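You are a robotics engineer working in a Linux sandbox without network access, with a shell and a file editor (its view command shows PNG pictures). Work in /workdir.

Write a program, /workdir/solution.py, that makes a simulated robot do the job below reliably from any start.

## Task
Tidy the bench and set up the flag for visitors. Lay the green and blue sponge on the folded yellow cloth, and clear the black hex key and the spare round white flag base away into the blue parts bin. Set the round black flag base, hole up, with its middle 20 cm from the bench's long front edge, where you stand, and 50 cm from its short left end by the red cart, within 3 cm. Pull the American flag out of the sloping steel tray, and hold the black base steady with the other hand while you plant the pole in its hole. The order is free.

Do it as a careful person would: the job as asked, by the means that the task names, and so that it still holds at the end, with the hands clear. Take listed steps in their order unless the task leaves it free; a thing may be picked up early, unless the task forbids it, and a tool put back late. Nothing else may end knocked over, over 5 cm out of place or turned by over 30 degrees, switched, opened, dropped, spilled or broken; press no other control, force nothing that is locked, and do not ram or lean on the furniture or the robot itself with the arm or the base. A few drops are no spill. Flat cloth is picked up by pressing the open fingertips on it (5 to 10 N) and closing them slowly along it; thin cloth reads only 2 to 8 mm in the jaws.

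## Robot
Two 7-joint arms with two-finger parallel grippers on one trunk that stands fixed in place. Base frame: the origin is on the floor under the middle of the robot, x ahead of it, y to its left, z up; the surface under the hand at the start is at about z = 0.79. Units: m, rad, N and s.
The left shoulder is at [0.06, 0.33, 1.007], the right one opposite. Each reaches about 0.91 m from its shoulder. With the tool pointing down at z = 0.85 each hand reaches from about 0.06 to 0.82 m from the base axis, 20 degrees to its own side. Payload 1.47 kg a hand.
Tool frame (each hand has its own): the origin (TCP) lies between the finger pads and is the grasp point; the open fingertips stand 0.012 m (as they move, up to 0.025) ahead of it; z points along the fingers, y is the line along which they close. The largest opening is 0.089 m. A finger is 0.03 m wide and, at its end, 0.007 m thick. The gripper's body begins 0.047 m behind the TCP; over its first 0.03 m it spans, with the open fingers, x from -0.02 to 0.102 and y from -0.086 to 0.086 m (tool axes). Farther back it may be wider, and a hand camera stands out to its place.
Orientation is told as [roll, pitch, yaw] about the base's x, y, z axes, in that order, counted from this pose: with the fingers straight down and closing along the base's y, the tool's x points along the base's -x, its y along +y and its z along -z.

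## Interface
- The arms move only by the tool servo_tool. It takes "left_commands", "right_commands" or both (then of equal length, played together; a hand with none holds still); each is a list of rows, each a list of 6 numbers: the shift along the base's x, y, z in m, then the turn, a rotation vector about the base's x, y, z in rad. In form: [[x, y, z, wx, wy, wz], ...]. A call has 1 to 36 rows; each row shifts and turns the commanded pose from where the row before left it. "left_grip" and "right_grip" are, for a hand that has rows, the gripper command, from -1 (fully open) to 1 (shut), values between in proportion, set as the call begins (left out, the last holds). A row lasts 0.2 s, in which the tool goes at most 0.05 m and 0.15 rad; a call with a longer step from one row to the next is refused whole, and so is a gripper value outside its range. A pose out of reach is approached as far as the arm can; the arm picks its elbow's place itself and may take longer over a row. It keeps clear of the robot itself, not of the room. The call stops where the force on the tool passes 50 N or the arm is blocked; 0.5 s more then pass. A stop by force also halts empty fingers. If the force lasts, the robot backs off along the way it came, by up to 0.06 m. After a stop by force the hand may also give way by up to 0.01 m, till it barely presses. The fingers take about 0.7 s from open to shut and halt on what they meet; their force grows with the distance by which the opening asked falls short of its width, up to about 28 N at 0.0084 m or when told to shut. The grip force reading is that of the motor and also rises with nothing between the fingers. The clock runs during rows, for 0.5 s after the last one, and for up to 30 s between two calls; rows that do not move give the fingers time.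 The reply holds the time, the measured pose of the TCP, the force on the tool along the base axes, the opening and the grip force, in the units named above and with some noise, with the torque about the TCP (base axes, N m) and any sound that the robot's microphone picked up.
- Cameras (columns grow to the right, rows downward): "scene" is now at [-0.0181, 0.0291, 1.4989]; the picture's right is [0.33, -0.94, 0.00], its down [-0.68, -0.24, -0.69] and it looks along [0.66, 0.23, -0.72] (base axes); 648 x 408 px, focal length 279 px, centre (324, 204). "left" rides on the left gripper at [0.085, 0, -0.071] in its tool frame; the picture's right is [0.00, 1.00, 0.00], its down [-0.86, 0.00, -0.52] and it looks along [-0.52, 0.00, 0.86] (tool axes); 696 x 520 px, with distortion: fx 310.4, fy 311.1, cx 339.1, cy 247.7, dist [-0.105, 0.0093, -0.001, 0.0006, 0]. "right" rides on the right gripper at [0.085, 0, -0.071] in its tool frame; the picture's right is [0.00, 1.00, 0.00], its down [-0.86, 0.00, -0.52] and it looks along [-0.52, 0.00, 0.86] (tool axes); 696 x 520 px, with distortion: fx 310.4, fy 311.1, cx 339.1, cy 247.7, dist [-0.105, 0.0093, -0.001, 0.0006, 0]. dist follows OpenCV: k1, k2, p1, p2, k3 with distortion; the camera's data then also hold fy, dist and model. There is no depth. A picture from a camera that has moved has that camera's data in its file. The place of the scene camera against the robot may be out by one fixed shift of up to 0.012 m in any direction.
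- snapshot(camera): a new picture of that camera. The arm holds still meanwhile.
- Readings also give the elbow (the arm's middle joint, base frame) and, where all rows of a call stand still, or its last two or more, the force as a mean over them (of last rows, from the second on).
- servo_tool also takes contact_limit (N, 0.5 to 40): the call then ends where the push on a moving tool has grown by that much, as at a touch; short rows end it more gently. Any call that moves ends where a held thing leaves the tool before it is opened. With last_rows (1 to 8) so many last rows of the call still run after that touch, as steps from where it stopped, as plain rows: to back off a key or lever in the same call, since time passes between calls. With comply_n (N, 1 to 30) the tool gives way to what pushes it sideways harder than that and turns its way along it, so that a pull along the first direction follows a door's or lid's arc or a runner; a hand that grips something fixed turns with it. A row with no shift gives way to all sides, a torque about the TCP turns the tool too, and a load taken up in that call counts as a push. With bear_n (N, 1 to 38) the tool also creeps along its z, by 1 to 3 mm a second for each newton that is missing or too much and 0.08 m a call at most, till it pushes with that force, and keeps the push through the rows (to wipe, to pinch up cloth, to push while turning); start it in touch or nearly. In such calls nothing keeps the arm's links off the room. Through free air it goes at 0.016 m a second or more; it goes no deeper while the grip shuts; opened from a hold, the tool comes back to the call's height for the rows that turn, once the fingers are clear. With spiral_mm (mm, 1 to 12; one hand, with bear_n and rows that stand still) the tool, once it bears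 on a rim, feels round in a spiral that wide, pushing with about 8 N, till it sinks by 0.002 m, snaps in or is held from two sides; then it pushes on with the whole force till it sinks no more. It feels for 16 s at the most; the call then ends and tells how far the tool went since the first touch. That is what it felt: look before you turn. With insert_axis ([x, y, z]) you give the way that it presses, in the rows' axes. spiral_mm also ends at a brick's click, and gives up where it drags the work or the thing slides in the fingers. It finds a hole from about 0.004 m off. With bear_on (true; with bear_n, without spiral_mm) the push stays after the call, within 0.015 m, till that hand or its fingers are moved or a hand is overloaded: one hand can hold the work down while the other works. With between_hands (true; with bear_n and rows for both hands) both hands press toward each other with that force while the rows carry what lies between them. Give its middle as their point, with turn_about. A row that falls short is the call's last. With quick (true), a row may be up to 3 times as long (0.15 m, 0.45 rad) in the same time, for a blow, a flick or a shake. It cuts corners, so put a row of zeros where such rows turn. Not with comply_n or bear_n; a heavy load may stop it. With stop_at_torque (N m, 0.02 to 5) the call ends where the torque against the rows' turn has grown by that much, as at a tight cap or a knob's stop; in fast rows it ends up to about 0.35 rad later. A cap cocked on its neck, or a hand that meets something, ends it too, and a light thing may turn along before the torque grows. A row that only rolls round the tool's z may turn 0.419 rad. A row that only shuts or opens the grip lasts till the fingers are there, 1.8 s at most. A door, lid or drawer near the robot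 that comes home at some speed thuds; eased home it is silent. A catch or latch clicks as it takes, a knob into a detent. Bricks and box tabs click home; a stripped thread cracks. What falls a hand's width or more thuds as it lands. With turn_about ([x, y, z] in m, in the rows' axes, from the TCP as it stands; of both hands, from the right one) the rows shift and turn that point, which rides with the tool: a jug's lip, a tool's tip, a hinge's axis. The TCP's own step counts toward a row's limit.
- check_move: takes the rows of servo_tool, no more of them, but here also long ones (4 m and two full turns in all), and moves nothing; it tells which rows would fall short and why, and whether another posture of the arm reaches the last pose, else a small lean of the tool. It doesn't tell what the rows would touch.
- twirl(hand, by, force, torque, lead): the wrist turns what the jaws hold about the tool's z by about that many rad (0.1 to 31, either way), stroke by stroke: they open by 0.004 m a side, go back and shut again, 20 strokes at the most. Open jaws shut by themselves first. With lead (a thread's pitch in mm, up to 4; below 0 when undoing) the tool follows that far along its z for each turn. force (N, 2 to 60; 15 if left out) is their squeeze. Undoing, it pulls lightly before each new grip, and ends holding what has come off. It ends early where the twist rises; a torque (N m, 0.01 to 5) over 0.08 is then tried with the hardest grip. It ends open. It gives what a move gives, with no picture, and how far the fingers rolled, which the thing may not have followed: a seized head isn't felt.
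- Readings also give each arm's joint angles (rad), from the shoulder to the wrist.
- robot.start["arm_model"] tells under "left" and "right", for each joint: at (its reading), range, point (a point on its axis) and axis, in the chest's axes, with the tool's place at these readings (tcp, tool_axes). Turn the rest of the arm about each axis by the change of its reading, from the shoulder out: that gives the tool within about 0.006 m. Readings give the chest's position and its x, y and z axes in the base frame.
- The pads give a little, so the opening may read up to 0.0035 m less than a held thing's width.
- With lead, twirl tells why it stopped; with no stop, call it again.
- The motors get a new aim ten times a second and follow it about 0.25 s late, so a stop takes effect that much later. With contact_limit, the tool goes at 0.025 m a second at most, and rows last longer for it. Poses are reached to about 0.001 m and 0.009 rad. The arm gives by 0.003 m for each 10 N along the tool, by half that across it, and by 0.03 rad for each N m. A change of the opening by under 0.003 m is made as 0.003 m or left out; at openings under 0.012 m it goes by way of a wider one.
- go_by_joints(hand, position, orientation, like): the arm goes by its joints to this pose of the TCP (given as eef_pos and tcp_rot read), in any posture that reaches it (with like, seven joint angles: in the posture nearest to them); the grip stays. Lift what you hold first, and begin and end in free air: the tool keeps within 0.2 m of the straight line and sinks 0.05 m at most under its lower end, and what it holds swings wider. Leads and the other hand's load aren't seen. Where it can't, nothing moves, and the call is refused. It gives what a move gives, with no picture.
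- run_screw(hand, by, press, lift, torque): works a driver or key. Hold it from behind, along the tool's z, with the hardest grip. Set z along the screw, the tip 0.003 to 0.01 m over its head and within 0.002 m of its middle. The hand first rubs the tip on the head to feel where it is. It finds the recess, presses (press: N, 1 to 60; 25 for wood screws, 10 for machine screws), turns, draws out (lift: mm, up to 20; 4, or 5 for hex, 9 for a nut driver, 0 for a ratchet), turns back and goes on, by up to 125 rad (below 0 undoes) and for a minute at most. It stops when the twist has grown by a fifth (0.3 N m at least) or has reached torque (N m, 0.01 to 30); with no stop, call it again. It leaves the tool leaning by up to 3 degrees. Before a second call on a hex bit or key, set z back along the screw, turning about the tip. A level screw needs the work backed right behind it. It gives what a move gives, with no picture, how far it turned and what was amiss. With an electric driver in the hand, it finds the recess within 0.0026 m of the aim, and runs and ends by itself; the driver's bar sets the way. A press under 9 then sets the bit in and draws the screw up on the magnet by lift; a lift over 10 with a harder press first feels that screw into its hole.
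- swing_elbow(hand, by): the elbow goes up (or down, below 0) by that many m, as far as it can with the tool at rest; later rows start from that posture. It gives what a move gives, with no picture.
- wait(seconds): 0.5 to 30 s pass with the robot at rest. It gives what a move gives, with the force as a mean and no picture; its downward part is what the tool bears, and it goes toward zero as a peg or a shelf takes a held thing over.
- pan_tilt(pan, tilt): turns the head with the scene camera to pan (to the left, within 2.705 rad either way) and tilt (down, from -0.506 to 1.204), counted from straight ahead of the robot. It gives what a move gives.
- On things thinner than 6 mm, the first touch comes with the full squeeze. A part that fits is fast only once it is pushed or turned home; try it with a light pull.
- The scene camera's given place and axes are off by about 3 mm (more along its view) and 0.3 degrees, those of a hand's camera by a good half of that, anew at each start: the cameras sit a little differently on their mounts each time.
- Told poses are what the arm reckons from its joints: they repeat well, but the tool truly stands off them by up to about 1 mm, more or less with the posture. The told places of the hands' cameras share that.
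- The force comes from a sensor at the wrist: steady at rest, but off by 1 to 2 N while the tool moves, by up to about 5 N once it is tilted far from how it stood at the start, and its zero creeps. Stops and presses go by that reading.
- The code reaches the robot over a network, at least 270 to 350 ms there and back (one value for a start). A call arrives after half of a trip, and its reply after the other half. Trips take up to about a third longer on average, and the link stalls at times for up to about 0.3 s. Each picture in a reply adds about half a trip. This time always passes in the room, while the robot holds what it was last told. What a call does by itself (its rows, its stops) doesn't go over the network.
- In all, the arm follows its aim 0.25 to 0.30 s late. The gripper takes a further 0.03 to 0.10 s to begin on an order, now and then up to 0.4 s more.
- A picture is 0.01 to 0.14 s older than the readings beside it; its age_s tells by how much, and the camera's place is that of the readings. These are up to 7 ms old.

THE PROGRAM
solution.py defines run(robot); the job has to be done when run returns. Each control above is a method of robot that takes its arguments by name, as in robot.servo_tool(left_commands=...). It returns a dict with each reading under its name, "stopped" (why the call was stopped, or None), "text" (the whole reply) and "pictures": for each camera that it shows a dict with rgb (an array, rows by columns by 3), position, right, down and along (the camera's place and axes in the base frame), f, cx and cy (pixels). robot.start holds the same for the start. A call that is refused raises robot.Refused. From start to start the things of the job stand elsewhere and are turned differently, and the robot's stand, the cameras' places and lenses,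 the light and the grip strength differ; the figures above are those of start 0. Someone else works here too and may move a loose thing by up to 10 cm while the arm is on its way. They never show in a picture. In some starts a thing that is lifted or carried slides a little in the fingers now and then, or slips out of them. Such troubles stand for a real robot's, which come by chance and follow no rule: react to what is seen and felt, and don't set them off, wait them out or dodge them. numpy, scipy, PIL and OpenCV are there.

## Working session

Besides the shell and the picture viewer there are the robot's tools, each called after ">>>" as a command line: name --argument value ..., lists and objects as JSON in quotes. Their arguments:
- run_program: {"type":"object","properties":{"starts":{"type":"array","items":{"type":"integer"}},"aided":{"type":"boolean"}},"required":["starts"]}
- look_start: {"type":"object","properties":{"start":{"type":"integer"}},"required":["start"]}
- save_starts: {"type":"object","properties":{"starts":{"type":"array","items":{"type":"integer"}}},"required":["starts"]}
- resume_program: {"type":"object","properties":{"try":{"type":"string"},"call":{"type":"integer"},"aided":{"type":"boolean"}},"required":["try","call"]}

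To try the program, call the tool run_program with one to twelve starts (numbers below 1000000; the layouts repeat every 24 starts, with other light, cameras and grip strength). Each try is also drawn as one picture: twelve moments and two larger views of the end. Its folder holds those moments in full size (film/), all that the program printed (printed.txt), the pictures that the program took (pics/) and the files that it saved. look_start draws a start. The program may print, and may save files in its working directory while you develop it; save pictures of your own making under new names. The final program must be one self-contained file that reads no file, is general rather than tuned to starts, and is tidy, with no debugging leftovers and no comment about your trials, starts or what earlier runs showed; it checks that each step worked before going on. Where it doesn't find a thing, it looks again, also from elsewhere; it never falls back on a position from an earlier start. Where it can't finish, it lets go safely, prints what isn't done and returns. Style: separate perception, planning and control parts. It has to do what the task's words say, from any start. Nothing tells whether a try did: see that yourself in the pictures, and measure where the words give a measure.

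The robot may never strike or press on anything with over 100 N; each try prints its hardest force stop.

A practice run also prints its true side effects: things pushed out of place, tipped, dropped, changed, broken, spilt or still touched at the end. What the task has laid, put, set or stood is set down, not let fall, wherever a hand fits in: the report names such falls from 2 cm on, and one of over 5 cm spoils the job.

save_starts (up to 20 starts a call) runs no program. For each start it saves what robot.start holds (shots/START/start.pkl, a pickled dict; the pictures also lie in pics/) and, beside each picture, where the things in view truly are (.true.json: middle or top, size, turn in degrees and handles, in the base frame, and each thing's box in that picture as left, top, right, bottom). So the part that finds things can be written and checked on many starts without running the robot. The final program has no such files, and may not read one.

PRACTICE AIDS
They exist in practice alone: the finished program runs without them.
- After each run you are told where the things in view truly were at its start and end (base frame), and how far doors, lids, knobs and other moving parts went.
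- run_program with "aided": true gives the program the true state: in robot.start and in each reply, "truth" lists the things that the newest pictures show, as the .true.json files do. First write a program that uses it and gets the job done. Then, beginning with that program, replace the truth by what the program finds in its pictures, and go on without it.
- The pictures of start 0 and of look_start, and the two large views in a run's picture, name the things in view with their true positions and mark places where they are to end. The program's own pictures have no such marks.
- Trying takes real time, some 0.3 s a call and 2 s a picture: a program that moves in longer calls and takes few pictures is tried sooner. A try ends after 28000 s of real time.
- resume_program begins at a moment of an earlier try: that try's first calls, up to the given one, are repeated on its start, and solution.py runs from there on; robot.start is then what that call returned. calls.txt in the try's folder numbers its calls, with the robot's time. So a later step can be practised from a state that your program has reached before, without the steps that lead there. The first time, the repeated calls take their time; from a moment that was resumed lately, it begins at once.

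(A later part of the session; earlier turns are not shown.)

```bash
cd /workdir; cat src/p5_job.py
```

```text
# ======================================================================================
# The job
# ======================================================================================

WORDS = {"sponge": "the sponge", "cloth": "the cloth", "bin": "the parts bin", "key": "the hex key",
         "white": "the white base", "black": "the black base", "flag": "the flag"}
TASKS = {"sponge": "laying the sponge on the cloth", "key": "putting the hex key in the bin",
         "white": "putting the white base in the bin", "black": "setting the black base in its place",
         "flag": "planting the flag"}
RESTS_ON = {"sponge": ("cloth",), "key": (), "white": ("key",), "black": (), "flag": ()}
LOOKOUTS = [(0.42, -0.68, 0), (0.28, -0.28, 0), (0.22, -0.58, 0), (0.50, -0.42, 0), (0.38, -0.10, 0), (0.15, -0.85, 0)]
FLAG_LOOKOUTS = [(*GOAL_ON_BENCH, 0), *LOOKOUTS, (0.48, -0.14, TRAY_HEIGHT)]
SIDES_TO_LOOK_FROM = (ALL_ROUND, (0.9, 1.4), (-0.9, -1.4))
TOWARD_TRAY = [("left", bearing) for bearing in (-0.75, -0.1, 0.35, -1.05, -0.4, 0.6, 1.2)]
TOWARD_STRIPES = (-0.9, 0.9, -1.9, 1.9, 0.0, np.pi, -1.4, 1.4)
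TOWARD_BASE = [("left", -0.9), ("right", 1.3), ("right", 0.9), ("left", -0.5), ("left", -1.4), ("right", 1.8)]


def other(side):
    return SIDES[1 - SIDES.index(side)]


class Worker:
    """Looking and getting about."""

    def __init__(self, robot):
        self.body = Body(robot)
        self.scene = None
        self.start = robot.start
        self.gains = {camera: View(picture, self.body.in_the_way(camera)).gains(in_front)
                      for camera, picture in self.start["pictures"].items()}
        self.failed, self.trusted = [], {}
        self.passed = {side: [] for side in SIDES}

    def free_hands(self):
        return [side for side in SIDES if self.body.holds[side] is None]

    def balanced(self, view):
        return view.balance(lambda points: on_top(self.scene.bench, points, 0.01), self.scene.tray)

    def view(self, camera, picture=None):
        """A view of the bench, without what the robot and its load hide."""
        picture = picture or self.body.picture(camera)
        view = View(picture, self.body.in_the_way(camera), self.gains[camera])
        hold = self.body.holds[camera]
        if hold:
            margin = 0.003 if isinstance(hold, Pole) else 0.008
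            view.hide(carry(hold.spheres(), *self.body.pose(camera)) + (0, 0, 0, margin))
        return self.balanced(view)

    def room(self, side, without=(), alone=False):
        spheres = np.zeros((0, 4)) if alone else self.body.spheres(other(side)) + (0, 0, 0, 0.005)
        return Room(self.scene.solids(without), spheres)

    def stances(self, side, hand, room, options, **how):
        """The options that can be taken, the best first; those like a failed one count as worse."""
        options = [replace(o, cost=o.cost + 1.5 * sum(o.is_like(f) for f in self.failed)) for o in options]
        return settle(self.body.arms[side], hand, room, options, **how)

    def travel(self, side, joints):
        """Takes an arm to a posture by a free way, which is planned anew if the arm strays from it."""
        body, arm = self.body, self.body.arms[side]
        for _ in range(3):
            points, axes = arm.pose(np.array([body.joints(side), joints]))
            if (np.abs(joints - body.joints(side)).max() < 0.2 and np.linalg.norm(points[0] - points[1]) < 0.002
                    and np.abs(axes[0] - axes[1]).max() < 0.01):
                return
            path = find_path(arm, body.hand(side), self.room(side), body.joints(side), joints, self.passed[side][-8:])
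            if path is None:
                raise NoWay(f"there is no free way for the {side} arm")
            self.passed[side] += path[:-1]
            if body.follow(side, path):
                return
            dev_log("ASTRAY", body.joints(side), path)  #DEV
        raise Mishap(f"the {side} arm did not get where it was sent")

    def rise(self, side):
        """Takes a hand that is down at the bench up into free air."""
        point, axes = self.body.pose(side)
        height = BENCH_Z + 0.14 - point[2]
        if height > 0.015:
            way = way_up(self.body.hand(side), self.room(side), point, axes, height)
            self.body.shift(side, way, step=0.005, limit=6)

    def park(self, side):
        self.travel(side, parking_joints(self.body.arms[side]))

    def make_room(self, side):
        """Parks the other arm. Where this one is in its way, this one goes first."""
        try:
            self.park(other(side))
        except NoWay:
            self.park(side)
            self.park(other(side))

    def approach(self, side, stance):
        """Takes an arm to the end of the way back from a stance, which counts as failed if it can't."""
        try:
            self.travel(side, stance.joints)
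        except NoWay:
            self.failed.append(stance)
            raise

    def go_to(self, side, stance, opening):
        """Brings a hand, so far open, near a stance; the other one makes room."""
        self.make_room(side)
        self.body.grip(side, opening)
        self.approach(side, stance)

    def aim(self, target, sides, bearings=ALL_ROUND, pitches=(-8, 10, 30, 50), distance=0.36, alone=True):
        """Brings one of the hands' cameras to bear on a point, as a rule with the other arm out of the way.
        Tells which, or None if none can."""
        choices = []
        for side in sides:
            options = viewing_options(target, distance, bearings, pitches, self.room(side, ("flag",), True))
            choices += [(stance.cost + 0.15 * np.abs(stance.joints - self.body.joints(side)).max(), side, stance)
                        for stance in self.stances(side, self.body.hand(side), self.room(side, alone=alone), options)]
        for _, side, stance in sorted(choices, key=lambda choice: choice[0])[:3]:
            with suppress(NoWay):
                if alone:
                    self.make_room(side)
                self.approach(side, stance)
                return side
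            dev_log("AIM NO WAY", side)  #DEV
        return None

    def notice(self, names, views, area=None):
        """Updates the places of those of the things that the views show, and names them."""
        seen = []
        for name in FINDERS:
            if name in names:
                place = self.scene.find(name, views, area)
                dev_seen(self, name, place)  #DEV
                if place:
                    self.scene.places[name] = place
                    seen.append(name)
        return seen

    def review_supports(self, view):
        """Updates the places of the cloth and the bin, if a view shows them whole or shows them gone."""
        for name in SUPPORTS.keys() & self.scene.places.keys():
            place = self.scene.find(name, [view], around(self.scene.places[name].point, 0.17))
            if place and (place.quality > 0.9 or self.scene.is_gone(name, view)):
                dev_seen(self, name, place)  #DEV
                self.scene.places[name] = place

    def search(self, name, near=None):
        """Looks for a thing near a point, then all over the bench and from several sides."""
        self.scene.places.pop(name, None)
        targets = ([] if near is None else [near]) + [self.scene.bench.to_base(spot) for spot in LOOKOUTS]
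        for bearings, target in itertools.product(SIDES_TO_LOOK_FROM, targets):
            side = self.aim(target, self.free_hands(), bearings)
            if side:
                view = self.view(side)
                self.review_supports(view)
                if self.notice([name], [view]):
                    return
        raise Mishap(f"{WORDS[name]} was not found")

    def seems_gone(self, name, view):
        return not self.trusted.get(name) and self.scene.is_gone(name, view)

    def find_again(self, name, view):
        """Finds a thing that seemed to be gone. If it has not moved, it isn't taken for gone the next time."""
        before = self.scene.places[name]
        if not self.notice([name], [view]):
            self.search(name, before.point)
        self.trusted[name] = self.scene.places[name].distance(before) < 0.01

    def bench_from(self, pictures):
        return find_bench([View(picture, self.body.in_the_way(camera), self.gains[camera]).balance(in_front)
                           for camera, picture in pictures.items()])

    def survey(self):
        """Finds the bench and what is on it."""
        pictures = {side: self.start["pictures"][side] for side in SIDES}
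        bench = self.bench_from(pictures)
        for pan in (0.5, 0.1, 0.9):
            if bench is None:
                self.body.call("pan_tilt", pan=pan, tilt=0.95)
                bench = self.bench_from({camera: self.body.picture(camera) for camera in ("scene", *SIDES)})
        if bench is None:
            raise Mishap("the bench was not found")
        self.scene = Scene(bench)
        dev_bench(self)  #DEV
        self.notice(FINDERS, [self.view(side, picture) for side, picture in pictures.items()])
        for side in sorted(SIDES, key=lambda s: -abs(self.body.pose(s)[0][1])):
            self.park(side)
        for spot in LOOKOUTS[:2]:
            missing = [name for name in FINDERS if name not in self.scene.places]
            side = missing and self.aim(bench.to_base(spot), SIDES)
            if side:
                self.notice(missing, [self.view(side)])


class Tidier(Worker):
    """Taking things and setting them down."""

    def targets(self, name):
        """The places, each with its cost, at which a thing may end."""
        home = self.scene.places[HOMES[name]]
        if name == "sponge":
            return turned_every_way(spots_near(home.point + UP * CLOTH[2], 0.015, 0.5))
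        return spots_in_bin(name, home)

    def free_spots(self, name):
        return clear_spots(self.scene.bench, self.room("left", (name,), True), self.scene.goal())

    def settings(self, side, hold, targets, joints):
        """The stances that set a load down at the targets; those far from the posture `joints` count as worse."""
        hand = Hand(jaws_for(hold.name, hold.place).release, hold.spheres())
        room = self.room(side, (hold.name, *RESTS_ON[hold.name]), True)
        return sorted((replace(setting, cost=setting.cost + 0.2 * np.abs(setting.working_joints - joints).max())
                       for setting in self.stances(side, hand, room, hold.setting_options(targets))),
                      key=lambda setting: setting.cost)

    def choose(self, name, targets):
        """The cost, the hand and the grasp with which a thing is best brought to one of the targets."""
        place = self.scene.places[name]
        hand, options = Hand(jaws_for(name, place).meet), grasp_options(name, place)
        plans = []
        for side in self.free_hands():
            grasps = self.stances(side, hand, self.room(side, (name,), True), options, thorough=True)
            for grasp in distinct(grasps)[:24]:
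                if plans and grasp.cost + 0.3 > min(plan[0] for plan in plans):
                    break
                hold = Hold(name, place, grasp.point, grasp.axes)
                settings = self.settings(side, hold, targets, grasp.working_joints)
                if settings:
                    plans.append((grasp.cost + settings[0].cost, side, grasp))
        return min(plans, key=lambda plan: plan[0], default=None)

    def plan_move(self, name, may_relay):
        """The hand and the grasp for a thing, and whether it goes by way of a free spot; None if there are none."""
        direct = None if may_relay and self.scene.on_edge(name) else self.choose(name, self.targets(name))
        if may_relay and (direct is None or direct[0] > 5.5):
            relay = self.choose(name, self.free_spots(name))
            if relay and (direct is None or relay[0] + 2 < direct[0]):
                return *relay[1:], True
        return direct and (*direct[1:], False)

    def check_place(self, side, name, stance):
        """Looks at the thing that a stance is meant for. Gives the stance, corrected, or None if it has moved."""
        planned, view = self.scene.places[name], self.view(side)
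        if self.notice([name], [view], around(planned.point, 0.05 if name == "sponge" else 0.03)):
            return follow_thing(name, stance, planned, self.scene.places[name])
        if not self.seems_gone(name, view):
            return stance
        self.find_again(name, view)
        return None

    def descend(self, side, name, grasp):
        """Brings the open fingers down round a thing, for a thin one not quite. False if they meet something."""
        self.body.glide(side, grasp.point + grasp.back, grasp.axes)
        return self.body.glide(side, grasp.point + UP * 0.005 * (name in THIN), step=0.004, limit=4)

    def close_on(self, side, name, grasp):
        """Shuts the fingers, for a thin thing right down on what it lies on. Tells whether they hold it."""
        body, jaws = self.body, jaws_for(name, self.scene.places.get(name))
        if name in THIN:
            body.glide(side, grasp.point - UP * 0.005, step=0.001, limit=3)
            body.shift(side, -UP * 0.0007)
        body.grip(side, jaws.squeeze)
        if name == "sponge" and body.reading(side, "grip_force") < 8:
            body.grip(side, 0.7 * jaws.squeeze)
        if name in THIN and body.grips(side) and body.reading(side, "grip_force") < 12:
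            body.grip(side, 0.013)
            body.shift(side, UP * 0.001)
            body.grip(side, jaws.squeeze)
        if body.grips(side) and body.width(side) < jaws.widest:
            return True
        body.grip(side, jaws.meet)
        return False

    def take(self, side, name, grasp):
        """Picks a thing up. False if it is no longer where the grasp was planned."""
        body = self.body
        self.go_to(side, grasp, jaws_for(name, self.scene.places[name]).meet)
        grasp = self.check_place(side, name, grasp)
        if grasp is None:
            return False
        if (self.descend(side, name, grasp) and not self.seems_gone(name, self.view(side))
                and self.close_on(side, name, grasp)):
            body.holds[side] = Hold(name, self.scene.places.pop(name), *body.pose(side), body.width(side))
            self.trusted[name] = False
            body.shift(side, grasp.back * 0.012 / grasp.back[2], step=0.004)
            body.check_seat(side)
            return True
        self.failed.append(grasp)
        body.glide(side, grasp.point + grasp.back)
        self.find_again(name, self.view(side))
        return False

    def best_hand(self, name, opening, options):
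        """The free hand that takes one of the stances at a thing best, and that stance; or twice None."""
        choices = [(side, stance) for side in self.free_hands()
                   for stance in self.stances(side, Hand(opening), self.room(side, (name,), True), options)[:1]]
        return min(choices, key=lambda choice: choice[1].cost, default=(None, None))
< truncated lines 299-606 >
...side)

    def pinch_flag(self, stripes):
        """Pinches the flag's cloth and lifts it. Tells with which hand."""
        body, normal = self.body, self.scene.normal_under(stripes)
        side, grasp = self.best_hand("flag", CLOTH_OPENING, towing_options(stripes, normal))
        if side is None:
            raise Mishap("no hand can get at the flag")
        dev_plan("tow", side, grasp)  #DEV
        self.failed.append(grasp)
        self.go_to(side, grasp, CLOTH_OPENING)
        self.scene.flag_solids = []
        if body.glide(side, grasp.point + 0.005 * normal, step=0.004, limit=4):
            body.shift(side, -0.06 * normal, step=0.0015, limit=4)
        body.grip(side, 0.0)
        if (body.width(side) < jaws_for("flag").widest
                and body.glide(side, grasp.point + grasp.back, step=0.004, limit=8) and body.width(side) > 0.0008):
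            return side
        body.grip(side, CLOTH_OPENING)
        body.glide(side, grasp.point + grasp.back, step=0.004, limit=8)
        raise Mishap("the flag's cloth could not be pinched up")

    def tow_flag(self, stripes):
        """Takes the flag by its cloth, and lays it down in the open."""
        body, side, back = self.body, self.pinch_flag(stripes), UP * 0.2 + 0.1 * heading(self.scene.bench.yaw)
        options = [Stance(spot.point + UP * 0.035, tool_axes(spot.yaw), back, cost)
                   for spot, cost in super().free_spots("flag")]
        for laying in self.stances(side, Hand(0.0), self.room(side), options, near=body.joints(side))[:1]:
            dev_plan("lay", side, laying)  #DEV
            self.travel(side, laying.joints)
            body.glide(side, laying.point, step=0.005, limit=5)
        body.grip(side, CLOTH_OPENING)
        self.rise(side)

    def fetch_flag(self):
        """Goes for the flag: in the tray as long as it may stand there, else where it has fallen."""
        pole = not self.flag_left_tray and self.find_pole(TOWARD_TRAY, self.scene.upright_in_tray(), 0.09, 0.25)
        if pole:
            self.scene.flag_solids = pole.parts()
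            self.pull_flag(pole)
        else:
            stripes, pole = self.search_flag()
            if pole and self.scene.is_planted(pole):
                self.planted = pole
            elif not (pole and self.recover_flag(pole)):
                self.tow_flag(stripes)

    def held_pole(self):
        return self.body.holds["left"].out_of(*self.body.pose("left"))

    def measure_pole(self, reach, lean, with_end):
        """Corrects how the pole lies in the left hand, from a view of each hand's camera that isn't dazzled."""
        guess, views = self.held_pole(), [self.close_view(side) for side in SIDES]
        views = [view for view in views if not view.is_dazzled()] or views
        planes = [sight_pole(view, guess, (0.004, 0.07), reach, lean) for view in views]
        pole = None if any(plane is None for plane in planes) else pole_in(planes, guess)
        if pole and with_end:
            pole = with_tip(views[-1], pole)
        held = pole and pole.into(*self.body.pose("left"))
        dev_pole("held", pole or guess)  #DEV
        if not held or not sits_well(held):
            raise Skew("the pole does not sit in the hand as it should")
        self.body.holds["left"] = held
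        if np.linalg.norm(pole.tip - guess.tip) > 0.015:
            raise Mishap("the pole has shifted in the hand")

    def measure_swing(self):
        """Looks from the side for a pole that isn't in the left hand as it was taken."""
        point, axes = self.body.pose("left")
        across = np.arctan2(axes[1, 2], axes[0, 2]) + np.pi / 2
        for bearing in across + np.array([0.0, 0.4, -0.4, 0.8]):
            if self.aim(point - UP * 0.04, ["right"], [bearing], (62, 54, 72), 0.28, alone=False):
                pole = find_swung_pole(self.close_view("right"), self.held_pole(), point, axes)
                if pole:
                    dev_pole("swung", pole)  #DEV
                    self.body.holds["left"] = pole.into(point, axes)
                    return

    def steady_base(self, steadying):
        """Takes hold of the base, and on the way measures the pole that hovers over it."""
        body = self.body
        body.grip("right", BASE_OPENING)
        self.approach("right", steadying)
        place = self.scene.places["black"]
        if self.check_place("right", "black", steadying) is None:
            raise Mishap("the black base has moved")
        self.scene.places["black"] = place
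        self.move_tip(place.point + UP * (BOSS_HEIGHT + HOVER), step=0.015)
        self.measure_pole(0.03, 0.35, with_end=True)
        if body.glide("right", steadying.point, step=0.004, limit=4):
            body.grip("right", 0.0)
            if 0.012 < body.width("right") < 0.03:
                return
        self.failed.append(steadying)
        del self.scene.places["black"]
        raise Mishap("the black base could not be held")

    def sight_mouth(self, planting):
        """Draws the pole back, or tips it, till the left camera has the base in view. Tells where the hole opens."""
        place = expected = self.scene.places["black"]
        views = [self.close_view("right")]
        for slant in (SLANT, SLANT / 2):
            self.body.glide("left", *base_outlook(planting, place, slant), step=0.015)
            view = self.scene.masked("black", self.view("left"))
            dev_log("base in sight", view.sees(place.to_base(ring(DISC_RADIUS, 0, 24))))  #DEV
            if view.sees(place.to_base(ring(DISC_RADIUS, 0, 24))) > 0.2 + 0.3 * (slant == SLANT):
                views.append(view)
                break
        for reach in (0.014, 0.004):
            place = replace(place, point=nearest_in([sight_base(view, place, reach) for view in views], place.point))
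        dev_seen(self, "black", place)  #DEV
        if place.distance(expected) > 0.015:
            raise Mishap("the black base is not where it was held")
        return place.point + UP * BOSS_HEIGHT

    def move_tip(self, point, **how):
        """Brings the pole's tip to a point, with the pole upright."""
        held, axes = self.body.holds["left"], self.body.pose("left")[1]
        axes = align(axes @ held.axis, UP) @ axes
        return self.body.glide("left", point - axes @ held.tip, axes, **how)

    def track_pole(self):
        """Follows the pole with the right camera, since a tap may turn it a little between the pads."""
        guess, (point, axes) = self.held_pole(), self.body.pose("left")
        plane = sight_pole(self.close_view("right"), guess, (0.004, 0.07), 0.008, 0.08)
        if plane is not None:
            pads = plane_through(guess.tip, guess.tip + guess.axis, guess.tip + axes[:, 2])
            self.body.holds["left"] = pole_in([pads, plane], guess).into(point, axes)

    def feel_for_hole(self, mouth):
        """Taps the rim on both sides of the hole's likely place, so that the pole can't pass beside the boss,
        then round that place till the pole goes in. Tells the height of the rim; None if it failed."""
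        guess, rim, doubt = HoleGuess(), mouth[2], 0.008
        aside = 0.004 * unit(self.body.pose("right")[1][:2, 2])
        for probe in [aside, -aside] + [None] * 7:
            self.move_tip(np.r_[mouth[:2] + (guess.best() if probe is None else probe), rim + doubt], step=0.002)
            self.body.shift("left", -UP * (2 * doubt + 0.003), step=0.001, limit=2)
            tip = self.held_pole().tip
            dev_log("tap", (tip - mouth) * 1e3)  #DEV
            if tip[2] < rim - doubt:
                return rim if probe is None else None
            guess.rule_out((tip - mouth)[:2])
            rim, doubt = tip[2], 0.003
            self.body.shift("left", UP * doubt)
            self.track_pole()
        return None

    def insert(self, planting):
        """Lines the pole up over the hole by both cameras, and pushes it home."""
        for _ in range(3):
            mouth = self.sight_mouth(planting)
            self.move_tip(mouth + UP * HOVER, step=0.015)
            if not self.move_tip(mouth + UP * 0.011, step=0.004, limit=3):
                break
            self.measure_pole(0.008, 0.12, with_end=False)
            rim = self.feel_for_hole(mouth)
            if rim is not None:
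                home = not self.body.shift("left", -UP * HOLE_DEPTH, step=0.0015, limit=5)
                dev_log("depth", rim - self.held_pole().tip[2], home)  #DEV
                if home and rim - self.held_pole().tip[2] > 0.6 * HOLE_DEPTH:
                    return
            self.raise_pole(planting)
        self.failed.append(planting)
        raise Mishap("the pole did not go into the hole")

    def raise_pole(self, planting):
        rise = (planting.point + planting.back - self.body.pose("left")[0])[2]
        self.body.shift("left", UP * max(rise, 0), step=0.005)

    def leave_base(self, steadying):
        self.body.grip("right", BASE_OPENING)
        self.body.shift("right", steadying.back * (0.4, 0.4, 0.15), step=0.005)
        self.body.glide("right", steadying.point + steadying.back, step=0.015)

    def ready_base(self):
        """Sees that the base stands where both hands get at it, with the flag as it is held. Tells their stances."""
        body = self.body
        for anew in (False, True):
            self.bring("black", anew)
            plan = self.plan_planting(body.holds["left"], body.pose("left")[1], self.scene.places["black"],
                                      body.joints("left"))
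            if plan:
                return plan[1:]
        raise DeadEnd("the hands can't both get at the base")

    def plant(self):
        """Plants the held flag in the base and lets go of both."""
        body, (steadying, planting) = self.body, self.ready_base()
        dev_plan("steady", "right", steadying)  #DEV
        dev_plan("plant", "left", planting)  #DEV
        self.make_room("left")
        self.approach("left", planting)
        try:
            self.steady_base(steadying)
            self.insert(planting)
            self.planted, self.scene.flag_solids = self.held_pole(), self.held_pole().parts()
            body.let_go("left", POLE_OPENING)
            body.shift("left", planting.back * (0.6, 0.6, 0.35), step=0.008)
            body.glide("left", planting.point + planting.back, step=0.015)
        finally:
            if body.holds["left"]:
                self.raise_pole(planting)
            if body.pose("right")[0][2] < steadying.point[2] + 0.06:
                self.leave_base(steadying)

    def flag_stands(self):
        """Whether the planted pole, with the hands away from it, still stands in its place."""
        seen = self.find_pole(TOWARD_BASE, self.planted, 0.02, 0.15)
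        dev_pole("standing", seen or self.planted)  #DEV
        self.planted = seen if seen and self.scene.is_planted(seen) else None
        return self.planted is not None

    def lay_flag_down(self):
        for side, hold in self.body.holds.items():
            if isinstance(hold, Pole):
                self.body.holds[side] = as_lying(hold)
        self.clear_hands()

    def try_planting(self):
        """Plants the held flag. One that sits badly in the hand is laid down instead."""
        try:
            self.plant()
        except Skew as skew:
            print(f"With the flag: {skew}.")
            self.skews += 1
            self.measure_swing()
            if self.skews % 3 == 0 or not sits_well(self.body.holds["left"]):
                self.lay_flag_down()

    def set_up_flag(self):
        """Plants the flag. One that has fallen, or was laid down, is taken up from the bench."""
        self.bring("black")
        for _ in range(10):
            try:
                if not (self.body.holds["left"] or self.planted):
                    self.fetch_flag()
                if self.body.holds["left"]:
                    self.try_planting()
                if self.planted and self.flag_stands():
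                    return
            except Mishap as mishap:
                print(f"With the flag: {mishap}.")
                self.clear_hands()
        raise Mishap("too many tries failed")


class Job(Planter):
    """The whole job, and what is left undone of it."""

    def __init__(self, robot):
        super().__init__(robot)
        self.undone = dict.fromkeys(TASKS, "it was not begun")

    def attempt(self, names):
        """Does those of these tasks that are still to do; a failed one doesn't stop the others."""
        for name in filter(self.undone.__contains__, names):
            try:
                self.set_up_flag() if name == "flag" else self.bring(name)
                del self.undone[name]
            except Exception as trouble:
                dev_trace(trouble)  #DEV
                self.undone[name] = str(trouble)
                self.make_safe()

    def give_up_loads(self):
        """The last resort: lowers what is still held till it meets something, and lets go."""
        for side in SIDES:
            point = self.body.pose(side)[0]
            if self.body.holds[side] and on_top(self.scene.bench, point, 0.03):
                self.body.shift(side, UP * (BENCH_Z - point[2]), step=0.004, limit=3)
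                self.body.let_go(side, self.body.width(side) + 0.025)
                self.rise(side)

    def make_safe(self):
        """Frees the hands and takes them away from the bench, as far as that can be done."""
        for step in (self.lay_flag_down, self.give_up_loads, lambda: self.make_room("left"), lambda: self.park("left")):
            try:
                step()
            except Exception as trouble:
                dev_trace(trouble)  #DEV
                print(f"In clearing the hands: {trouble}.")

    def inspect(self):
        """Looks at the cloth and the bin once more; what is no longer there is to be done again."""
        for name in ("sponge", "white"):
            side = name not in self.undone and self.aim(self.scene.places[name].point, SIDES)
            if side:
                view = self.view(side)
                self.review_supports(view)
                if self.scene.is_gone(name, view) or not self.scene.is_home(name):
                    del self.scene.places[name]
                    self.undone[name] = "it did not stay in its place"

    def work(self):
        self.survey()
        try:
            self.attempt(("sponge", "key", "black", "key", "white", "sponge", "key", "black", "flag"))
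            self.inspect()
            self.attempt(("sponge", "white"))
        finally:
            self.make_safe()


def run(robot):
    job = Job(robot)
    try:
        job.work()
    except Exception as trouble:
        dev_trace(trouble)  #DEV
        print(f"Stopped: {trouble}.")
    for name, why in job.undone.items():
        print(f"Not done: {TASKS[name]} ({why}).")
    if not job.undone:
        print("The bench is tidy and the flag stands.")
```

>>> run_program --starts '[375,399,374,378,383,360,361,362,363,364,365,366]' --aided true

```text
start 375: the program ran to its end; ended at 501 s after 196 calls; force stops 0; side effects: none; picture: runs/079_start375/film.png
truly, at the start (base frame, m): sponge middle [0.409, -0.018, 0.806]; folded cleaning cloth middle [0.339, 0.265, 0.8], turned 139.0 degrees; flag desk stand middle [0.539, -0.195, 0.806], turned 180.0 degrees; demo bench top [0.59, -0.26, 0.79], turned -90.0 degrees; small american flag middle [0.678, 0.182, 1.081], turned 124.0 degrees; black stand's hole top [0.539, -0.195, 0.797], turned 180.0 degrees; flag desk stand middle [0.549, 0.211, 0.806], turned 176.0 degrees; parts bin middle [0.421, -0.2, 0.822], turned 0.0 degrees; hex key middle [0.25, 0.104, 0.792], turned -20.0 degrees; bolt middle [0.406, -0.2, 0.803], turned 90.0 degrees; washer middle [0.443, -0.175, 0.795], turned 90.0 degrees; nut middle [0.443, -0.22, 0.798], turned 90.0 degrees; flag cloth middle [0.697, 0.241, 1.105], its own corners [[0.675, 0.189, 1.092], [0.707, 0.279, 1.024], [0.779, 0.246, 1.088], [0.676, 0.214, 1.189]], 35% lying open
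truly, at the end (base frame, m): sponge middle [0.332, 0.265, 0.826]; folded cleaning cloth middle [0.339, 0.265, 0.8], turned 139.0 degrees; flag desk stand middle [0.416, -0.058, 0.806], turned -124.0 degrees; demo bench top [0.59, -0.26, 0.79], turned -90.0 degrees; small american flag middle [0.42, -0.06, 0.937], turned 72.0 degrees; black stand's hole top [0.416, -0.058, 0.797], turned -124.0 degrees; flag desk stand middle [0.423, -0.198, 0.821], turned 77.0 degrees; parts bin middle [0.421, -0.2, 0.822], turned 0.0 degrees; hex key middle [0.438, -0.199, 0.796], turned -92.0 degrees; button middle [0.597, -0.58, 0.811], slid to -0.0 (shut 0.0, open 0.002)
truly, parts that move: button slides from 0 (shut) to 2 (open) mm: -0 at the start, -0 to -0 on the way, -0 at the end; turntable plate turns from 0 (shut) to 360 (open) degrees: 0 at the start, 0 to 0 on the way, 0 at the end; kitchen scale tare button slides from 0 (shut) to 2 (open) mm: -0 at the start, -0 to -0 on the way, -0 at the end
With the black base: the right hand lost what it held.
With the flag: the left hand lost what it held.
The bench is tidy and the flag stands.

start 399: the program ran to its end; ended at 462 s after 182 calls; force stops 0; side effects: hex key was let fall 3 cm into its place; picture: runs/079_start399/film.png
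truly, at the start (base frame, m): sponge middle [0.409, -0.018, 0.806]; folded cleaning cloth middle [0.339, 0.265, 0.8], turned 139.0 degrees; flag desk stand middle [0.539, -0.195, 0.806], turned 180.0 degrees; demo bench top [0.59, -0.26, 0.79], turned -90.0 degrees; small american flag middle [0.678, 0.182, 1.081], turned 124.0 degrees; black stand's hole top [0.539, -0.195, 0.797], turned 180.0 degrees; flag desk stand middle [0.549, 0.211, 0.806], turned 176.0 degrees; parts bin middle [0.421, -0.2, 0.822], turned 0.0 degrees; hex key middle [0.25, 0.104, 0.792], turned -20.0 degrees; flag cloth middle [0.697, 0.241, 1.105], its own corners [[0.675, 0.189, 1.092], [0.707, 0.28, 1.024], [0.779, 0.246, 1.088], [0.676, 0.214, 1.189]], 35% lying open
truly, at the end (base frame, m): sponge middle [0.338, 0.262, 0.826]; folded cleaning cloth middle [0.339, 0.265, 0.8], turned 139.0 degrees; flag desk stand middle [0.418, -0.076, 0.806], turned -146.0 degrees; demo bench top [0.59, -0.26, 0.79], turned -90.0 degrees; small american flag middle [0.421, -0.079, 0.937], turned 41.0 degrees; black stand's hole top [0.418, -0.076, 0.797], turned -146.0 degrees; flag desk stand middle [0.445, -0.236, 0.821], turned 93.0 degrees; parts bin middle [0.442, -0.24, 0.822], turned 2.0 degrees; hex key middle [0.448, -0.21, 0.796], turned -68.0 degrees; button middle [0.597, -0.58, 0.811], slid to -0.0 (shut 0.0, open 0.002)
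truly, parts that move: button slides from 0 (shut) to 2 (open) mm: -0 at the start, -0 to -0 on the way, -0 at the end; kitchen scale tare button slides from 0 (shut) to 2 (open) mm: -0 at the start, -0 to -0 on the way, -0 at the end; turntable plate turns from 0 (shut) to 360 (open) degrees: 0 at the start, 0 to 0 on the way, 0 at the end
With the hex key: the right hand lost what it held.
The bench is tidy and the flag stands.

start 374: the program ran to its end; ended at 454 s after 194 calls; force stops 0; side effects: none; picture: runs/079_start374/film.png
truly, at the start (base frame, m): sponge middle [0.604, 0.096, 0.806]; folded cleaning cloth middle [0.223, 0.423, 0.8], turned 146.0 degrees; flag desk stand middle [0.495, 0.047, 0.806], turned -44.0 degrees; demo bench top [0.54, -0.11, 0.79], turned -90.0 degrees; small american flag middle [0.628, 0.332, 1.081], turned 124.0 degrees; black stand's hole top [0.495, 0.047, 0.797], turned -44.0 degrees; flag desk stand middle [0.457, 0.369, 0.806], turned -17.0 degrees; parts bin middle [0.23, 0.014, 0.822], turned -16.0 degrees; hex key middle [0.517, 0.202, 0.792], turned 177.0 degrees; flag cloth middle [0.647, 0.391, 1.105], its own corners [[0.625, 0.339, 1.092], [0.657, 0.43, 1.024], [0.729, 0.396, 1.088], [0.626, 0.364, 1.189]], 35% lying open; nut middle [0.246, -0.011, 0.798], turned 74.0 degrees; washer middle [0.258, 0.032, 0.795], turned 74.0 degrees; bolt middle [0.216, 0.018, 0.803], turned 74.0 degrees; locating pin middle [0.498, -0.137, 0.845], turned -90.0 degrees; locating pin middle [0.498, -0.155, 0.845], turned -90.0 degrees; locating pin middle [0.498, -0.173, 0.845], turned -90.0 degrees
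truly, at the end (base frame, m): sponge middle [0.219, 0.419, 0.826]; folded cleaning cloth middle [0.223, 0.423, 0.8], turned 146.0 degrees; flag desk stand middle [0.361, 0.074, 0.806], turned -25.0 degrees; demo bench top [0.54, -0.11, 0.79], turned -90.0 degrees; small american flag middle [0.367, 0.076, 0.937], turned 50.0 degrees; black stand's hole top [0.361, 0.074, 0.797], turned -25.0 degrees; flag desk stand middle [0.23, 0.014, 0.822], turned -75.0 degrees; parts bin middle [0.23, 0.014, 0.822], turned -16.0 degrees; hex key middle [0.217, 0.016, 0.796], turned 74.0 degrees; small checkered flag middle [0.484, -0.727, 0.937], turned 90.0 degrees; flag desk stand middle [0.48, -0.73, 0.806], turned -90.0 degrees; button middle [0.547, -0.43, 0.811], slid to -0.0 (shut 0.0, open 0.002)
truly, parts that move: button slides from 0 (shut) to 2 (open) mm: -0 at the start, -0 to -0 on the way, -0 at the end; kitchen scale tare button slides from 0 (shut) to 2 (open) mm: -0 at the start, -0 to -0 on the way, -0 at the end
The bench is tidy and the flag stands.

start 378: the program ran to its end; ended at 787 s after 335 calls; force stops 0; side effects: none; picture: runs/079_start378/film.png
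truly, at the start (base frame, m): sponge middle [0.606, 0.25, 0.806]; folded cleaning cloth middle [0.419, 0.463, 0.8], turned 167.0 degrees; flag desk stand middle [0.563, 0.105, 0.806], turned -80.0 degrees; demo bench top [0.64, -0.11, 0.79], turned -90.0 degrees; small american flag middle [0.728, 0.332, 1.081], turned 124.0 degrees; black stand's hole top [0.563, 0.105, 0.797], turned -80.0 degrees; flag desk stand middle [0.603, 0.399, 0.806], turned 69.0 degrees; parts bin middle [0.349, 0.068, 0.822], turned 169.0 degrees; hex key middle [0.398, 0.231, 0.792], turned -104.0 degrees; bolt middle [0.364, 0.065, 0.803], turned -101.0 degrees; washer middle [0.323, 0.047, 0.795], turned -101.0 degrees; nut middle [0.331, 0.092, 0.798], turned -101.0 degrees
truly, at the end (base frame, m): sponge middle [0.414, 0.456, 0.826]; folded cleaning cloth middle [0.419, 0.463, 0.8], turned 167.0 degrees; flag desk stand middle [0.463, 0.077, 0.806], turned -114.0 degrees; demo bench top [0.64, -0.11, 0.79], turned -90.0 degrees; small american flag middle [0.463, 0.082, 0.937], turned 129.0 degrees; black stand's hole top [0.463, 0.077, 0.797], turned -114.0 degrees; flag desk stand middle [0.349, 0.066, 0.821], turned -42.0 degrees; parts bin middle [0.349, 0.068, 0.822], turned 169.0 degrees; hex key middle [0.364, 0.058, 0.796], turned -101.0 degrees
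truly, parts that move: button slides from 0 (shut) to 2 (open) mm: -0 at the start, -0 to -0 on the way, -0 at the end; kitchen scale tare button slides from 0 (shut) to 2 (open) mm: -0 at the start, -0 to -0 on the way, -0 at the end; turntable plate turns from 0 (shut) to 360 (open) degrees: 0 at the start, 0 to 0 on the way, 0 at the end
With the white base: the left hand lost what it held.
The bench is tidy and the flag stands.

start 383: the program ran to its end; ended at 638 s after 272 calls; force stops 0; side effects: none; picture: runs/079_start383/film.png
truly, at the start (base frame, m): sponge middle [0.783, -0.153, 0.806]; folded cleaning cloth middle [0.395, 0.149, 0.8], turned 159.0 degrees; flag desk stand middle [0.627, -0.242, 0.806], turned -53.0 degrees; demo bench top [0.69, -0.36, 0.79], turned -90.0 degrees; small american flag middle [0.778, 0.082, 1.081], turned 124.0 degrees; black stand's hole top [0.627, -0.242, 0.797], turned -53.0 degrees; flag desk stand middle [0.66, 0.112, 0.806], turned -23.0 degrees; parts bin middle [0.383, -0.147, 0.822], turned -167.0 degrees; hex key middle [0.671, -0.013, 0.792], turned 41.0 degrees; bolt middle [0.398, -0.144, 0.803], turned -77.0 degrees; nut middle [0.357, -0.133, 0.798], turned -77.0 degrees; washer middle [0.367, -0.176, 0.795], turned -77.0 degrees; flag cloth middle [0.797, 0.141, 1.105], its own corners [[0.775, 0.089, 1.092], [0.807, 0.179, 1.024], [0.879, 0.146, 1.088], [0.776, 0.114, 1.189]], 35% lying open
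truly, at the end (base frame, m): sponge middle [0.392, 0.145, 0.826]; folded cleaning cloth middle [0.395, 0.149, 0.8], turned 159.0 degrees; flag desk stand middle [0.531, -0.187, 0.806], turned -68.0 degrees; demo bench top [0.69, -0.36, 0.79], turned -90.0 degrees; small american flag middle [0.528, -0.183, 0.937], turned 162.0 degrees; black stand's hole top [0.531, -0.187, 0.797], turned -68.0 degrees; flag desk stand middle [0.384, -0.149, 0.821], turned -120.0 degrees; parts bin middle [0.383, -0.147, 0.822], turned -167.0 degrees; hex key middle [0.37, -0.147, 0.796], turned 102.0 degrees
truly, parts that move: kitchen scale tare button slides from 0 (shut) to 2 (open) mm: -0 at the start, -0 to -0 on the way, -0 at the end; button slides from 0 (shut) to 2 (open) mm: -0 at the start, -0 to -0 on the way, -0 at the end; turntable plate turns from 0 (shut) to 360 (open) degrees: 0 at the start, 0 to 0 on the way, 0 at the end
With the flag: no hand can get at the flag.
With the flag: the black base has moved.
The bench is tidy and the flag stands.

start 360: the program ran to its end; ended at 332 s after 143 calls; force stops 0; side effects: none; picture: runs/079_start360/film.png
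truly, at the start (base frame, m): sponge middle [0.713, 0.174, 0.806]; folded cleaning cloth middle [0.478, 0.298, 0.8], turned -106.0 degrees; flag desk stand middle [0.668, 0.011, 0.806], turned 26.0 degrees; demo bench top [0.69, -0.16, 0.79], turned -90.0 degrees; small american flag middle [0.778, 0.282, 1.081], turned 124.0 degrees; black stand's hole top [0.668, 0.011, 0.797], turned 26.0 degrees; flag desk stand middle [0.651, 0.325, 0.806], turned -115.0 degrees; parts bin middle [0.361, 0.103, 0.822], turned -3.0 degrees; hex key middle [0.622, 0.125, 0.792], turned 82.0 degrees
truly, at the end (base frame, m): sponge middle [0.475, 0.297, 0.826]; folded cleaning cloth middle [0.478, 0.298, 0.8], turned -106.0 degrees; flag desk stand middle [0.51, 0.017, 0.806], turned -12.0 degrees; demo bench top [0.69, -0.16, 0.79], turned -90.0 degrees; small american flag middle [0.515, 0.02, 0.937], turned 87.0 degrees; black stand's hole top [0.51, 0.017, 0.797], turned -12.0 degrees; flag desk stand middle [0.363, 0.108, 0.821], turned 162.0 degrees; parts bin middle [0.361, 0.103, 0.822], turned -3.0 degrees; hex key middle [0.345, 0.104, 0.796], turned 87.0 degrees
truly, parts that move: kitchen scale tare button slides from 0 (shut) to 2 (open) mm: -0 at the start, -0 to -0 on the way, -0 at the end
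The bench is tidy and the flag stands.

start 361: the program ran to its end; ended at 356 s after 150 calls; force stops 0; side effects: none; picture: runs/079_start361/film.png
truly, at the start (base frame, m): sponge middle [0.764, 0.03, 0.806]; folded cleaning cloth middle [0.442, 0.288, 0.8], turned 21.0 degrees; flag desk stand middle [0.644, -0.125, 0.806], turned 175.0 degrees; demo bench top [0.69, -0.26, 0.79], turned -90.0 degrees; small american flag middle [0.778, 0.182, 1.081], turned 124.0 degrees; black stand's hole top [0.644, -0.125, 0.797], turned 175.0 degrees; flag desk stand middle [0.661, 0.286, 0.806], turned -117.0 degrees; parts bin middle [0.378, -0.139, 0.822], turned 100.0 degrees; hex key middle [0.502, 0.089, 0.792], turned 34.0 degrees
truly, at the end (base frame, m): sponge middle [0.444, 0.288, 0.826]; folded cleaning cloth middle [0.442, 0.288, 0.8], turned 21.0 degrees; flag desk stand middle [0.53, -0.077, 0.806], turned -153.0 degrees; demo bench top [0.69, -0.26, 0.79], turned -90.0 degrees; small american flag middle [0.534, -0.074, 0.937], turned 90.0 degrees; black stand's hole top [0.53, -0.077, 0.797], turned -153.0 degrees; flag desk stand middle [0.379, -0.139, 0.822], turned 160.0 degrees; parts bin middle [0.378, -0.139, 0.822], turned 100.0 degrees
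truly, parts that move: kitchen scale tare button slides from 0 (shut) to 2 (open) mm: -0 at the start, -0 to -0 on the way, -0 at the end
The bench is tidy and the flag stands.

start 362: the program ran to its end; ended at 409 s after 188 calls; force stops 0; side effects: none; picture: runs/079_start362/film.png
truly, at the start (base frame, m): sponge middle [0.746, 0.301, 0.806]; folded cleaning cloth middle [0.396, 0.611, 0.8], turned -44.0 degrees; flag desk stand middle [0.514, 0.139, 0.806], turned 177.0 degrees; demo bench top [0.59, 0.04, 0.79], turned -90.0 degrees; small american flag middle [0.678, 0.482, 1.081], turned 124.0 degrees; black stand's hole top [0.514, 0.139, 0.797], turned 177.0 degrees; flag desk stand middle [0.542, 0.59, 0.806], turned 16.0 degrees; parts bin middle [0.298, 0.402, 0.822], turned 107.0 degrees; hex key middle [0.539, 0.44, 0.792], turned 49.0 degrees; locating pin middle [0.548, 0.018, 0.845], turned -90.0 degrees; locating pin middle [0.548, 0.0, 0.845], turned -90.0 degrees; locating pin middle [0.548, -0.018, 0.845], turned -90.0 degrees; locating pin middle [0.548, -0.036, 0.845], turned -90.0 degrees
truly, at the end (base frame, m): sponge middle [0.396, 0.616, 0.826]; folded cleaning cloth middle [0.396, 0.611, 0.8], turned -44.0 degrees; flag desk stand middle [0.414, 0.23, 0.806], turned -157.0 degrees; demo bench top [0.59, 0.04, 0.79], turned -90.0 degrees; small american flag middle [0.42, 0.228, 0.937], turned 80.0 degrees; black stand's hole top [0.414, 0.23, 0.797], turned -157.0 degrees; flag desk stand middle [0.296, 0.405, 0.821], turned -39.0 degrees; parts bin middle [0.298, 0.402, 0.822], turned 107.0 degrees; hex key middle [0.296, 0.391, 0.796], turned -164.0 degrees; small checkered flag middle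 [0.534, -0.577, 0.937], turned 90.0 degrees; flag cloth middle [0.576, -0.558, 0.968], its own corners [[0.535, -0.573, 0.949], [0.609, -0.535, 0.889], [0.616, -0.623, 0.94], [0.538, -0.57, 1.05]], 37% lying open; washer middle [0.268, 0.416, 0.795], turned -163.0 degrees; flag cloth middle [0.465, 0.24, 0.968], its own corners [[0.421, 0.232, 0.949], [0.503, 0.262, 0.891], [0.501, 0.172, 0.939], [0.426, 0.23, 1.05]], 39% lying open; flag desk stand middle [0.53, -0.58, 0.806], turned -90.0 degrees
truly, parts that move: kitchen scale tare button slides from 0 (shut) to 2 (open) mm: -0 at the start, -0 to -0 on the way, -0 at the end; turntable plate turns from 0 (shut) to 360 (open) degrees: 0 at the start, 0 to 0 on the way, 0 at the end
With the hex key: the left hand lost what it held.
The bench is tidy and the flag stands.

start 363: the program ran to its end; ended at 385 s after 174 calls; force stops 0; side effects: none; picture: runs/079_start363/film.png
truly, at the start (base frame, m): sponge middle [0.727, 0.075, 0.806]; folded cleaning cloth middle [0.376, 0.312, 0.8], turned 99.0 degrees; flag desk stand middle [0.659, -0.134, 0.806], turned -98.0 degrees; demo bench top [0.69, -0.26, 0.79], turned -90.0 degrees; small american flag middle [0.778, 0.182, 1.081], turned 124.0 degrees; black stand's hole top [0.659, -0.134, 0.797], turned -98.0 degrees; flag desk stand middle [0.634, 0.204, 0.806], turned 108.0 degrees; parts bin middle [0.381, -0.134, 0.822], turned -100.0 degrees; hex key middle [0.446, 0.13, 0.792], turned 1.0 degrees
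truly, at the end (base frame, m): sponge middle [0.39, 0.299, 0.826]; folded cleaning cloth middle [0.385, 0.308, 0.8], turned 97.0 degrees; flag desk stand middle [0.53, -0.078, 0.806], turned -63.0 degrees; demo bench top [0.69, -0.26, 0.79], turned -90.0 degrees; small american flag middle [0.533, -0.074, 0.937], turned 99.0 degrees; black stand's hole top [0.53, -0.078, 0.797], turned -63.0 degrees; flag desk stand middle [0.384, -0.14, 0.82], turned 112.0 degrees; parts bin middle [0.381, -0.134, 0.822], turned -100.0 degrees; hex key middle [0.385, -0.121, 0.796], turned -10.0 degrees
truly, parts that move: kitchen scale tare button slides from 0 (shut) to 2 (open) mm: -0 at the start, -0 to -0 on the way, -0 at the end
The bench is tidy and the flag stands.

start 364: the program ran to its end; ended at 363 s after 162 calls; force stops 0; side effects: none; picture: runs/079_start364/film.png
truly, at the start (base frame, m): sponge middle [0.759, 0.254, 0.806]; folded cleaning cloth middle [0.435, 0.469, 0.8], turned 15.0 degrees; flag desk stand middle [0.668, 0.124, 0.806], turned 108.0 degrees; demo bench top [0.74, -0.01, 0.79], turned -90.0 degrees; small american flag middle [0.828, 0.432, 1.081], turned 124.0 degrees; black stand's hole top [0.668, 0.124, 0.797], turned 108.0 degrees; flag desk stand middle [0.659, 0.533, 0.806], turned -128.0 degrees; parts bin middle [0.433, 0.309, 0.822], turned 91.0 degrees; hex key middle [0.628, 0.398, 0.792], turned 97.0 degrees
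truly, at the end (base frame, m): sponge middle [0.431, 0.467, 0.826]; folded cleaning cloth middle [0.435, 0.469, 0.8], turned 15.0 degrees; flag desk stand middle [0.561, 0.175, 0.806], turned 113.0 degrees; demo bench top [0.74, -0.01, 0.79], turned -90.0 degrees; small american flag middle [0.564, 0.18, 0.937], turned 109.0 degrees; black stand's hole top [0.561, 0.175, 0.797], turned 113.0 degrees; flag desk stand middle [0.435, 0.313, 0.821], turned -120.0 degrees; parts bin middle [0.433, 0.309, 0.822], turned 91.0 degrees; hex key middle [0.434, 0.325, 0.796], turned 1.0 degrees; small checkered flag middle [0.684, -0.627, 0.937], turned 90.0 degrees; flag cloth middle [0.726, -0.608, 0.968], its own corners [[0.685, -0.623, 0.949], [0.76, -0.585, 0.889], [0.767, -0.673, 0.94], [0.688, -0.62, 1.05]], 37% lying open; washer middle [0.408, 0.331, 0.795], turned -179.0 degrees
The bench is tidy and the flag stands.

start 365: the program ran to its end; ended at 435 s after 179 calls; force stops 0; side effects: none; picture: runs/079_start365/film.png
truly, at the start (base frame, m): sponge middle [0.801, 0.194, 0.806]; folded cleaning cloth middle [0.32, 0.571, 0.8], turned -135.0 degrees; flag desk stand middle [0.615, 0.18, 0.806], turned -90.0 degrees; demo bench top [0.64, -0.01, 0.79], turned -90.0 degrees; small american flag middle [0.728, 0.432, 1.081], turned 124.0 degrees; black stand's hole top [0.615, 0.18, 0.797], turned -90.0 degrees; flag desk stand middle [0.585, 0.483, 0.806], turned 170.0 degrees; parts bin middle [0.338, 0.239, 0.822], turned 159.0 degrees; hex key middle [0.475, 0.512, 0.792], turned -124.0 degrees; small checkered flag middle [0.584, -0.627, 0.937], turned 90.0 degrees; flag cloth middle [0.626, -0.608, 0.968], its own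 corners [[0.585, -0.623, 0.949], [0.659, -0.585, 0.889], [0.666, -0.673, 0.94], [0.588, -0.62, 1.05]], 37% lying open
truly, at the end (base frame, m): sponge middle [0.325, 0.569, 0.826]; folded cleaning cloth middle [0.32, 0.571, 0.8], turned -135.0 degrees; flag desk stand middle [0.468, 0.177, 0.806], turned -124.0 degrees; demo bench top [0.64, -0.01, 0.79], turned -90.0 degrees; small american flag middle [0.47, 0.181, 0.937], turned 113.0 degrees; black stand's hole top [0.468, 0.177, 0.797], turned -124.0 degrees; flag desk stand middle [0.341, 0.237, 0.821], turned 85.0 degrees; parts bin middle [0.338, 0.239, 0.822], turned 159.0 degrees; hex key middle [0.355, 0.229, 0.796], turned -110.0 degrees; small checkered flag middle [0.584, -0.627, 0.937], turned 90.0 degrees; flag cloth middle [0.626, -0.608, 0.968], its own corners [[0.585, -0.623, 0.949], [0.659, -0.585, 0.889], [0.666, -0.673, 0.94], [0.588, -0.62, 1.05]], 37% lying open; flag cloth middle [0.498, 0.219, 0.969], its own corners [[0.468, 0.186, 0.949], [0.517, 0.259, 0.892], [0.569, 0.188, 0.943], [0.47, 0.189, 1.05]], 39% lying open; flag desk stand middle [0.58, -0.63, 0.806], turned -90.0 degrees
truly, parts that move: kitchen scale tare button slides from 0 (shut) to 2 (open) mm: -0 at the start, -0 to -0 on the way, -0 at the end
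With the white base: the left hand lost what it held.
The bench is tidy and the flag stands.

start 366: the program ran to its end; ended at 346 s after 142 calls; force stops 0; side effects: none; picture: runs/079_start366/film.png
truly, at the start (base frame, m): sponge middle [0.605, 0.168, 0.806]; folded cleaning cloth middle [0.459, 0.422, 0.8], turned -150.0 degrees; flag desk stand middle [0.636, 0.053, 0.806], turned 107.0 degrees; demo bench top [0.69, -0.16, 0.79], turned -90.0 degrees; small american flag middle [0.778, 0.282, 1.081], turned 124.0 degrees; black stand's hole top [0.636, 0.053, 0.797], turned 107.0 degrees; flag desk stand middle [0.664, 0.318, 0.806], turned -55.0 degrees; parts bin middle [0.374, 0.156, 0.822], turned 143.0 degrees; hex key middle [0.512, 0.24, 0.792], turned -91.0 degrees; bolt middle [0.386, 0.147, 0.803], turned -127.0 degrees; washer middle [0.341, 0.149, 0.795], turned -127.0 degrees; nut middle [0.368, 0.185, 0.798], turned -127.0 degrees
truly, at the end (base frame, m): sponge middle [0.46, 0.42, 0.826]; folded cleaning cloth middle [0.459, 0.422, 0.8], turned -150.0 degrees; flag desk stand middle [0.511, 0.035, 0.806], turned 113.0 degrees; demo bench top [0.69, -0.16, 0.79], turned -90.0 degrees; small american flag middle [0.513, 0.041, 0.937], turned 111.0 degrees; black stand's hole top [0.511, 0.035, 0.797], turned 113.0 degrees; flag desk stand middle [0.37, 0.157, 0.821], turned -69.0 degrees; parts bin middle [0.374, 0.156, 0.822], turned 143.0 degrees; hex key middle [0.384, 0.149, 0.796], turned -127.0 degrees; flag cloth middle [0.676, -0.758, 0.968], its own corners [[0.635, -0.773, 0.949], [0.709, -0.735, 0.889], [0.716, -0.823, 0.94], [0.638, -0.77, 1.05]], 37% lying open
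truly, parts that move: kitchen scale tare button slides from 0 (shut) to 2 (open) mm: -0 at the start, -0 to -0 on the way, -0 at the end
The bench is tidy and the flag stands.
```

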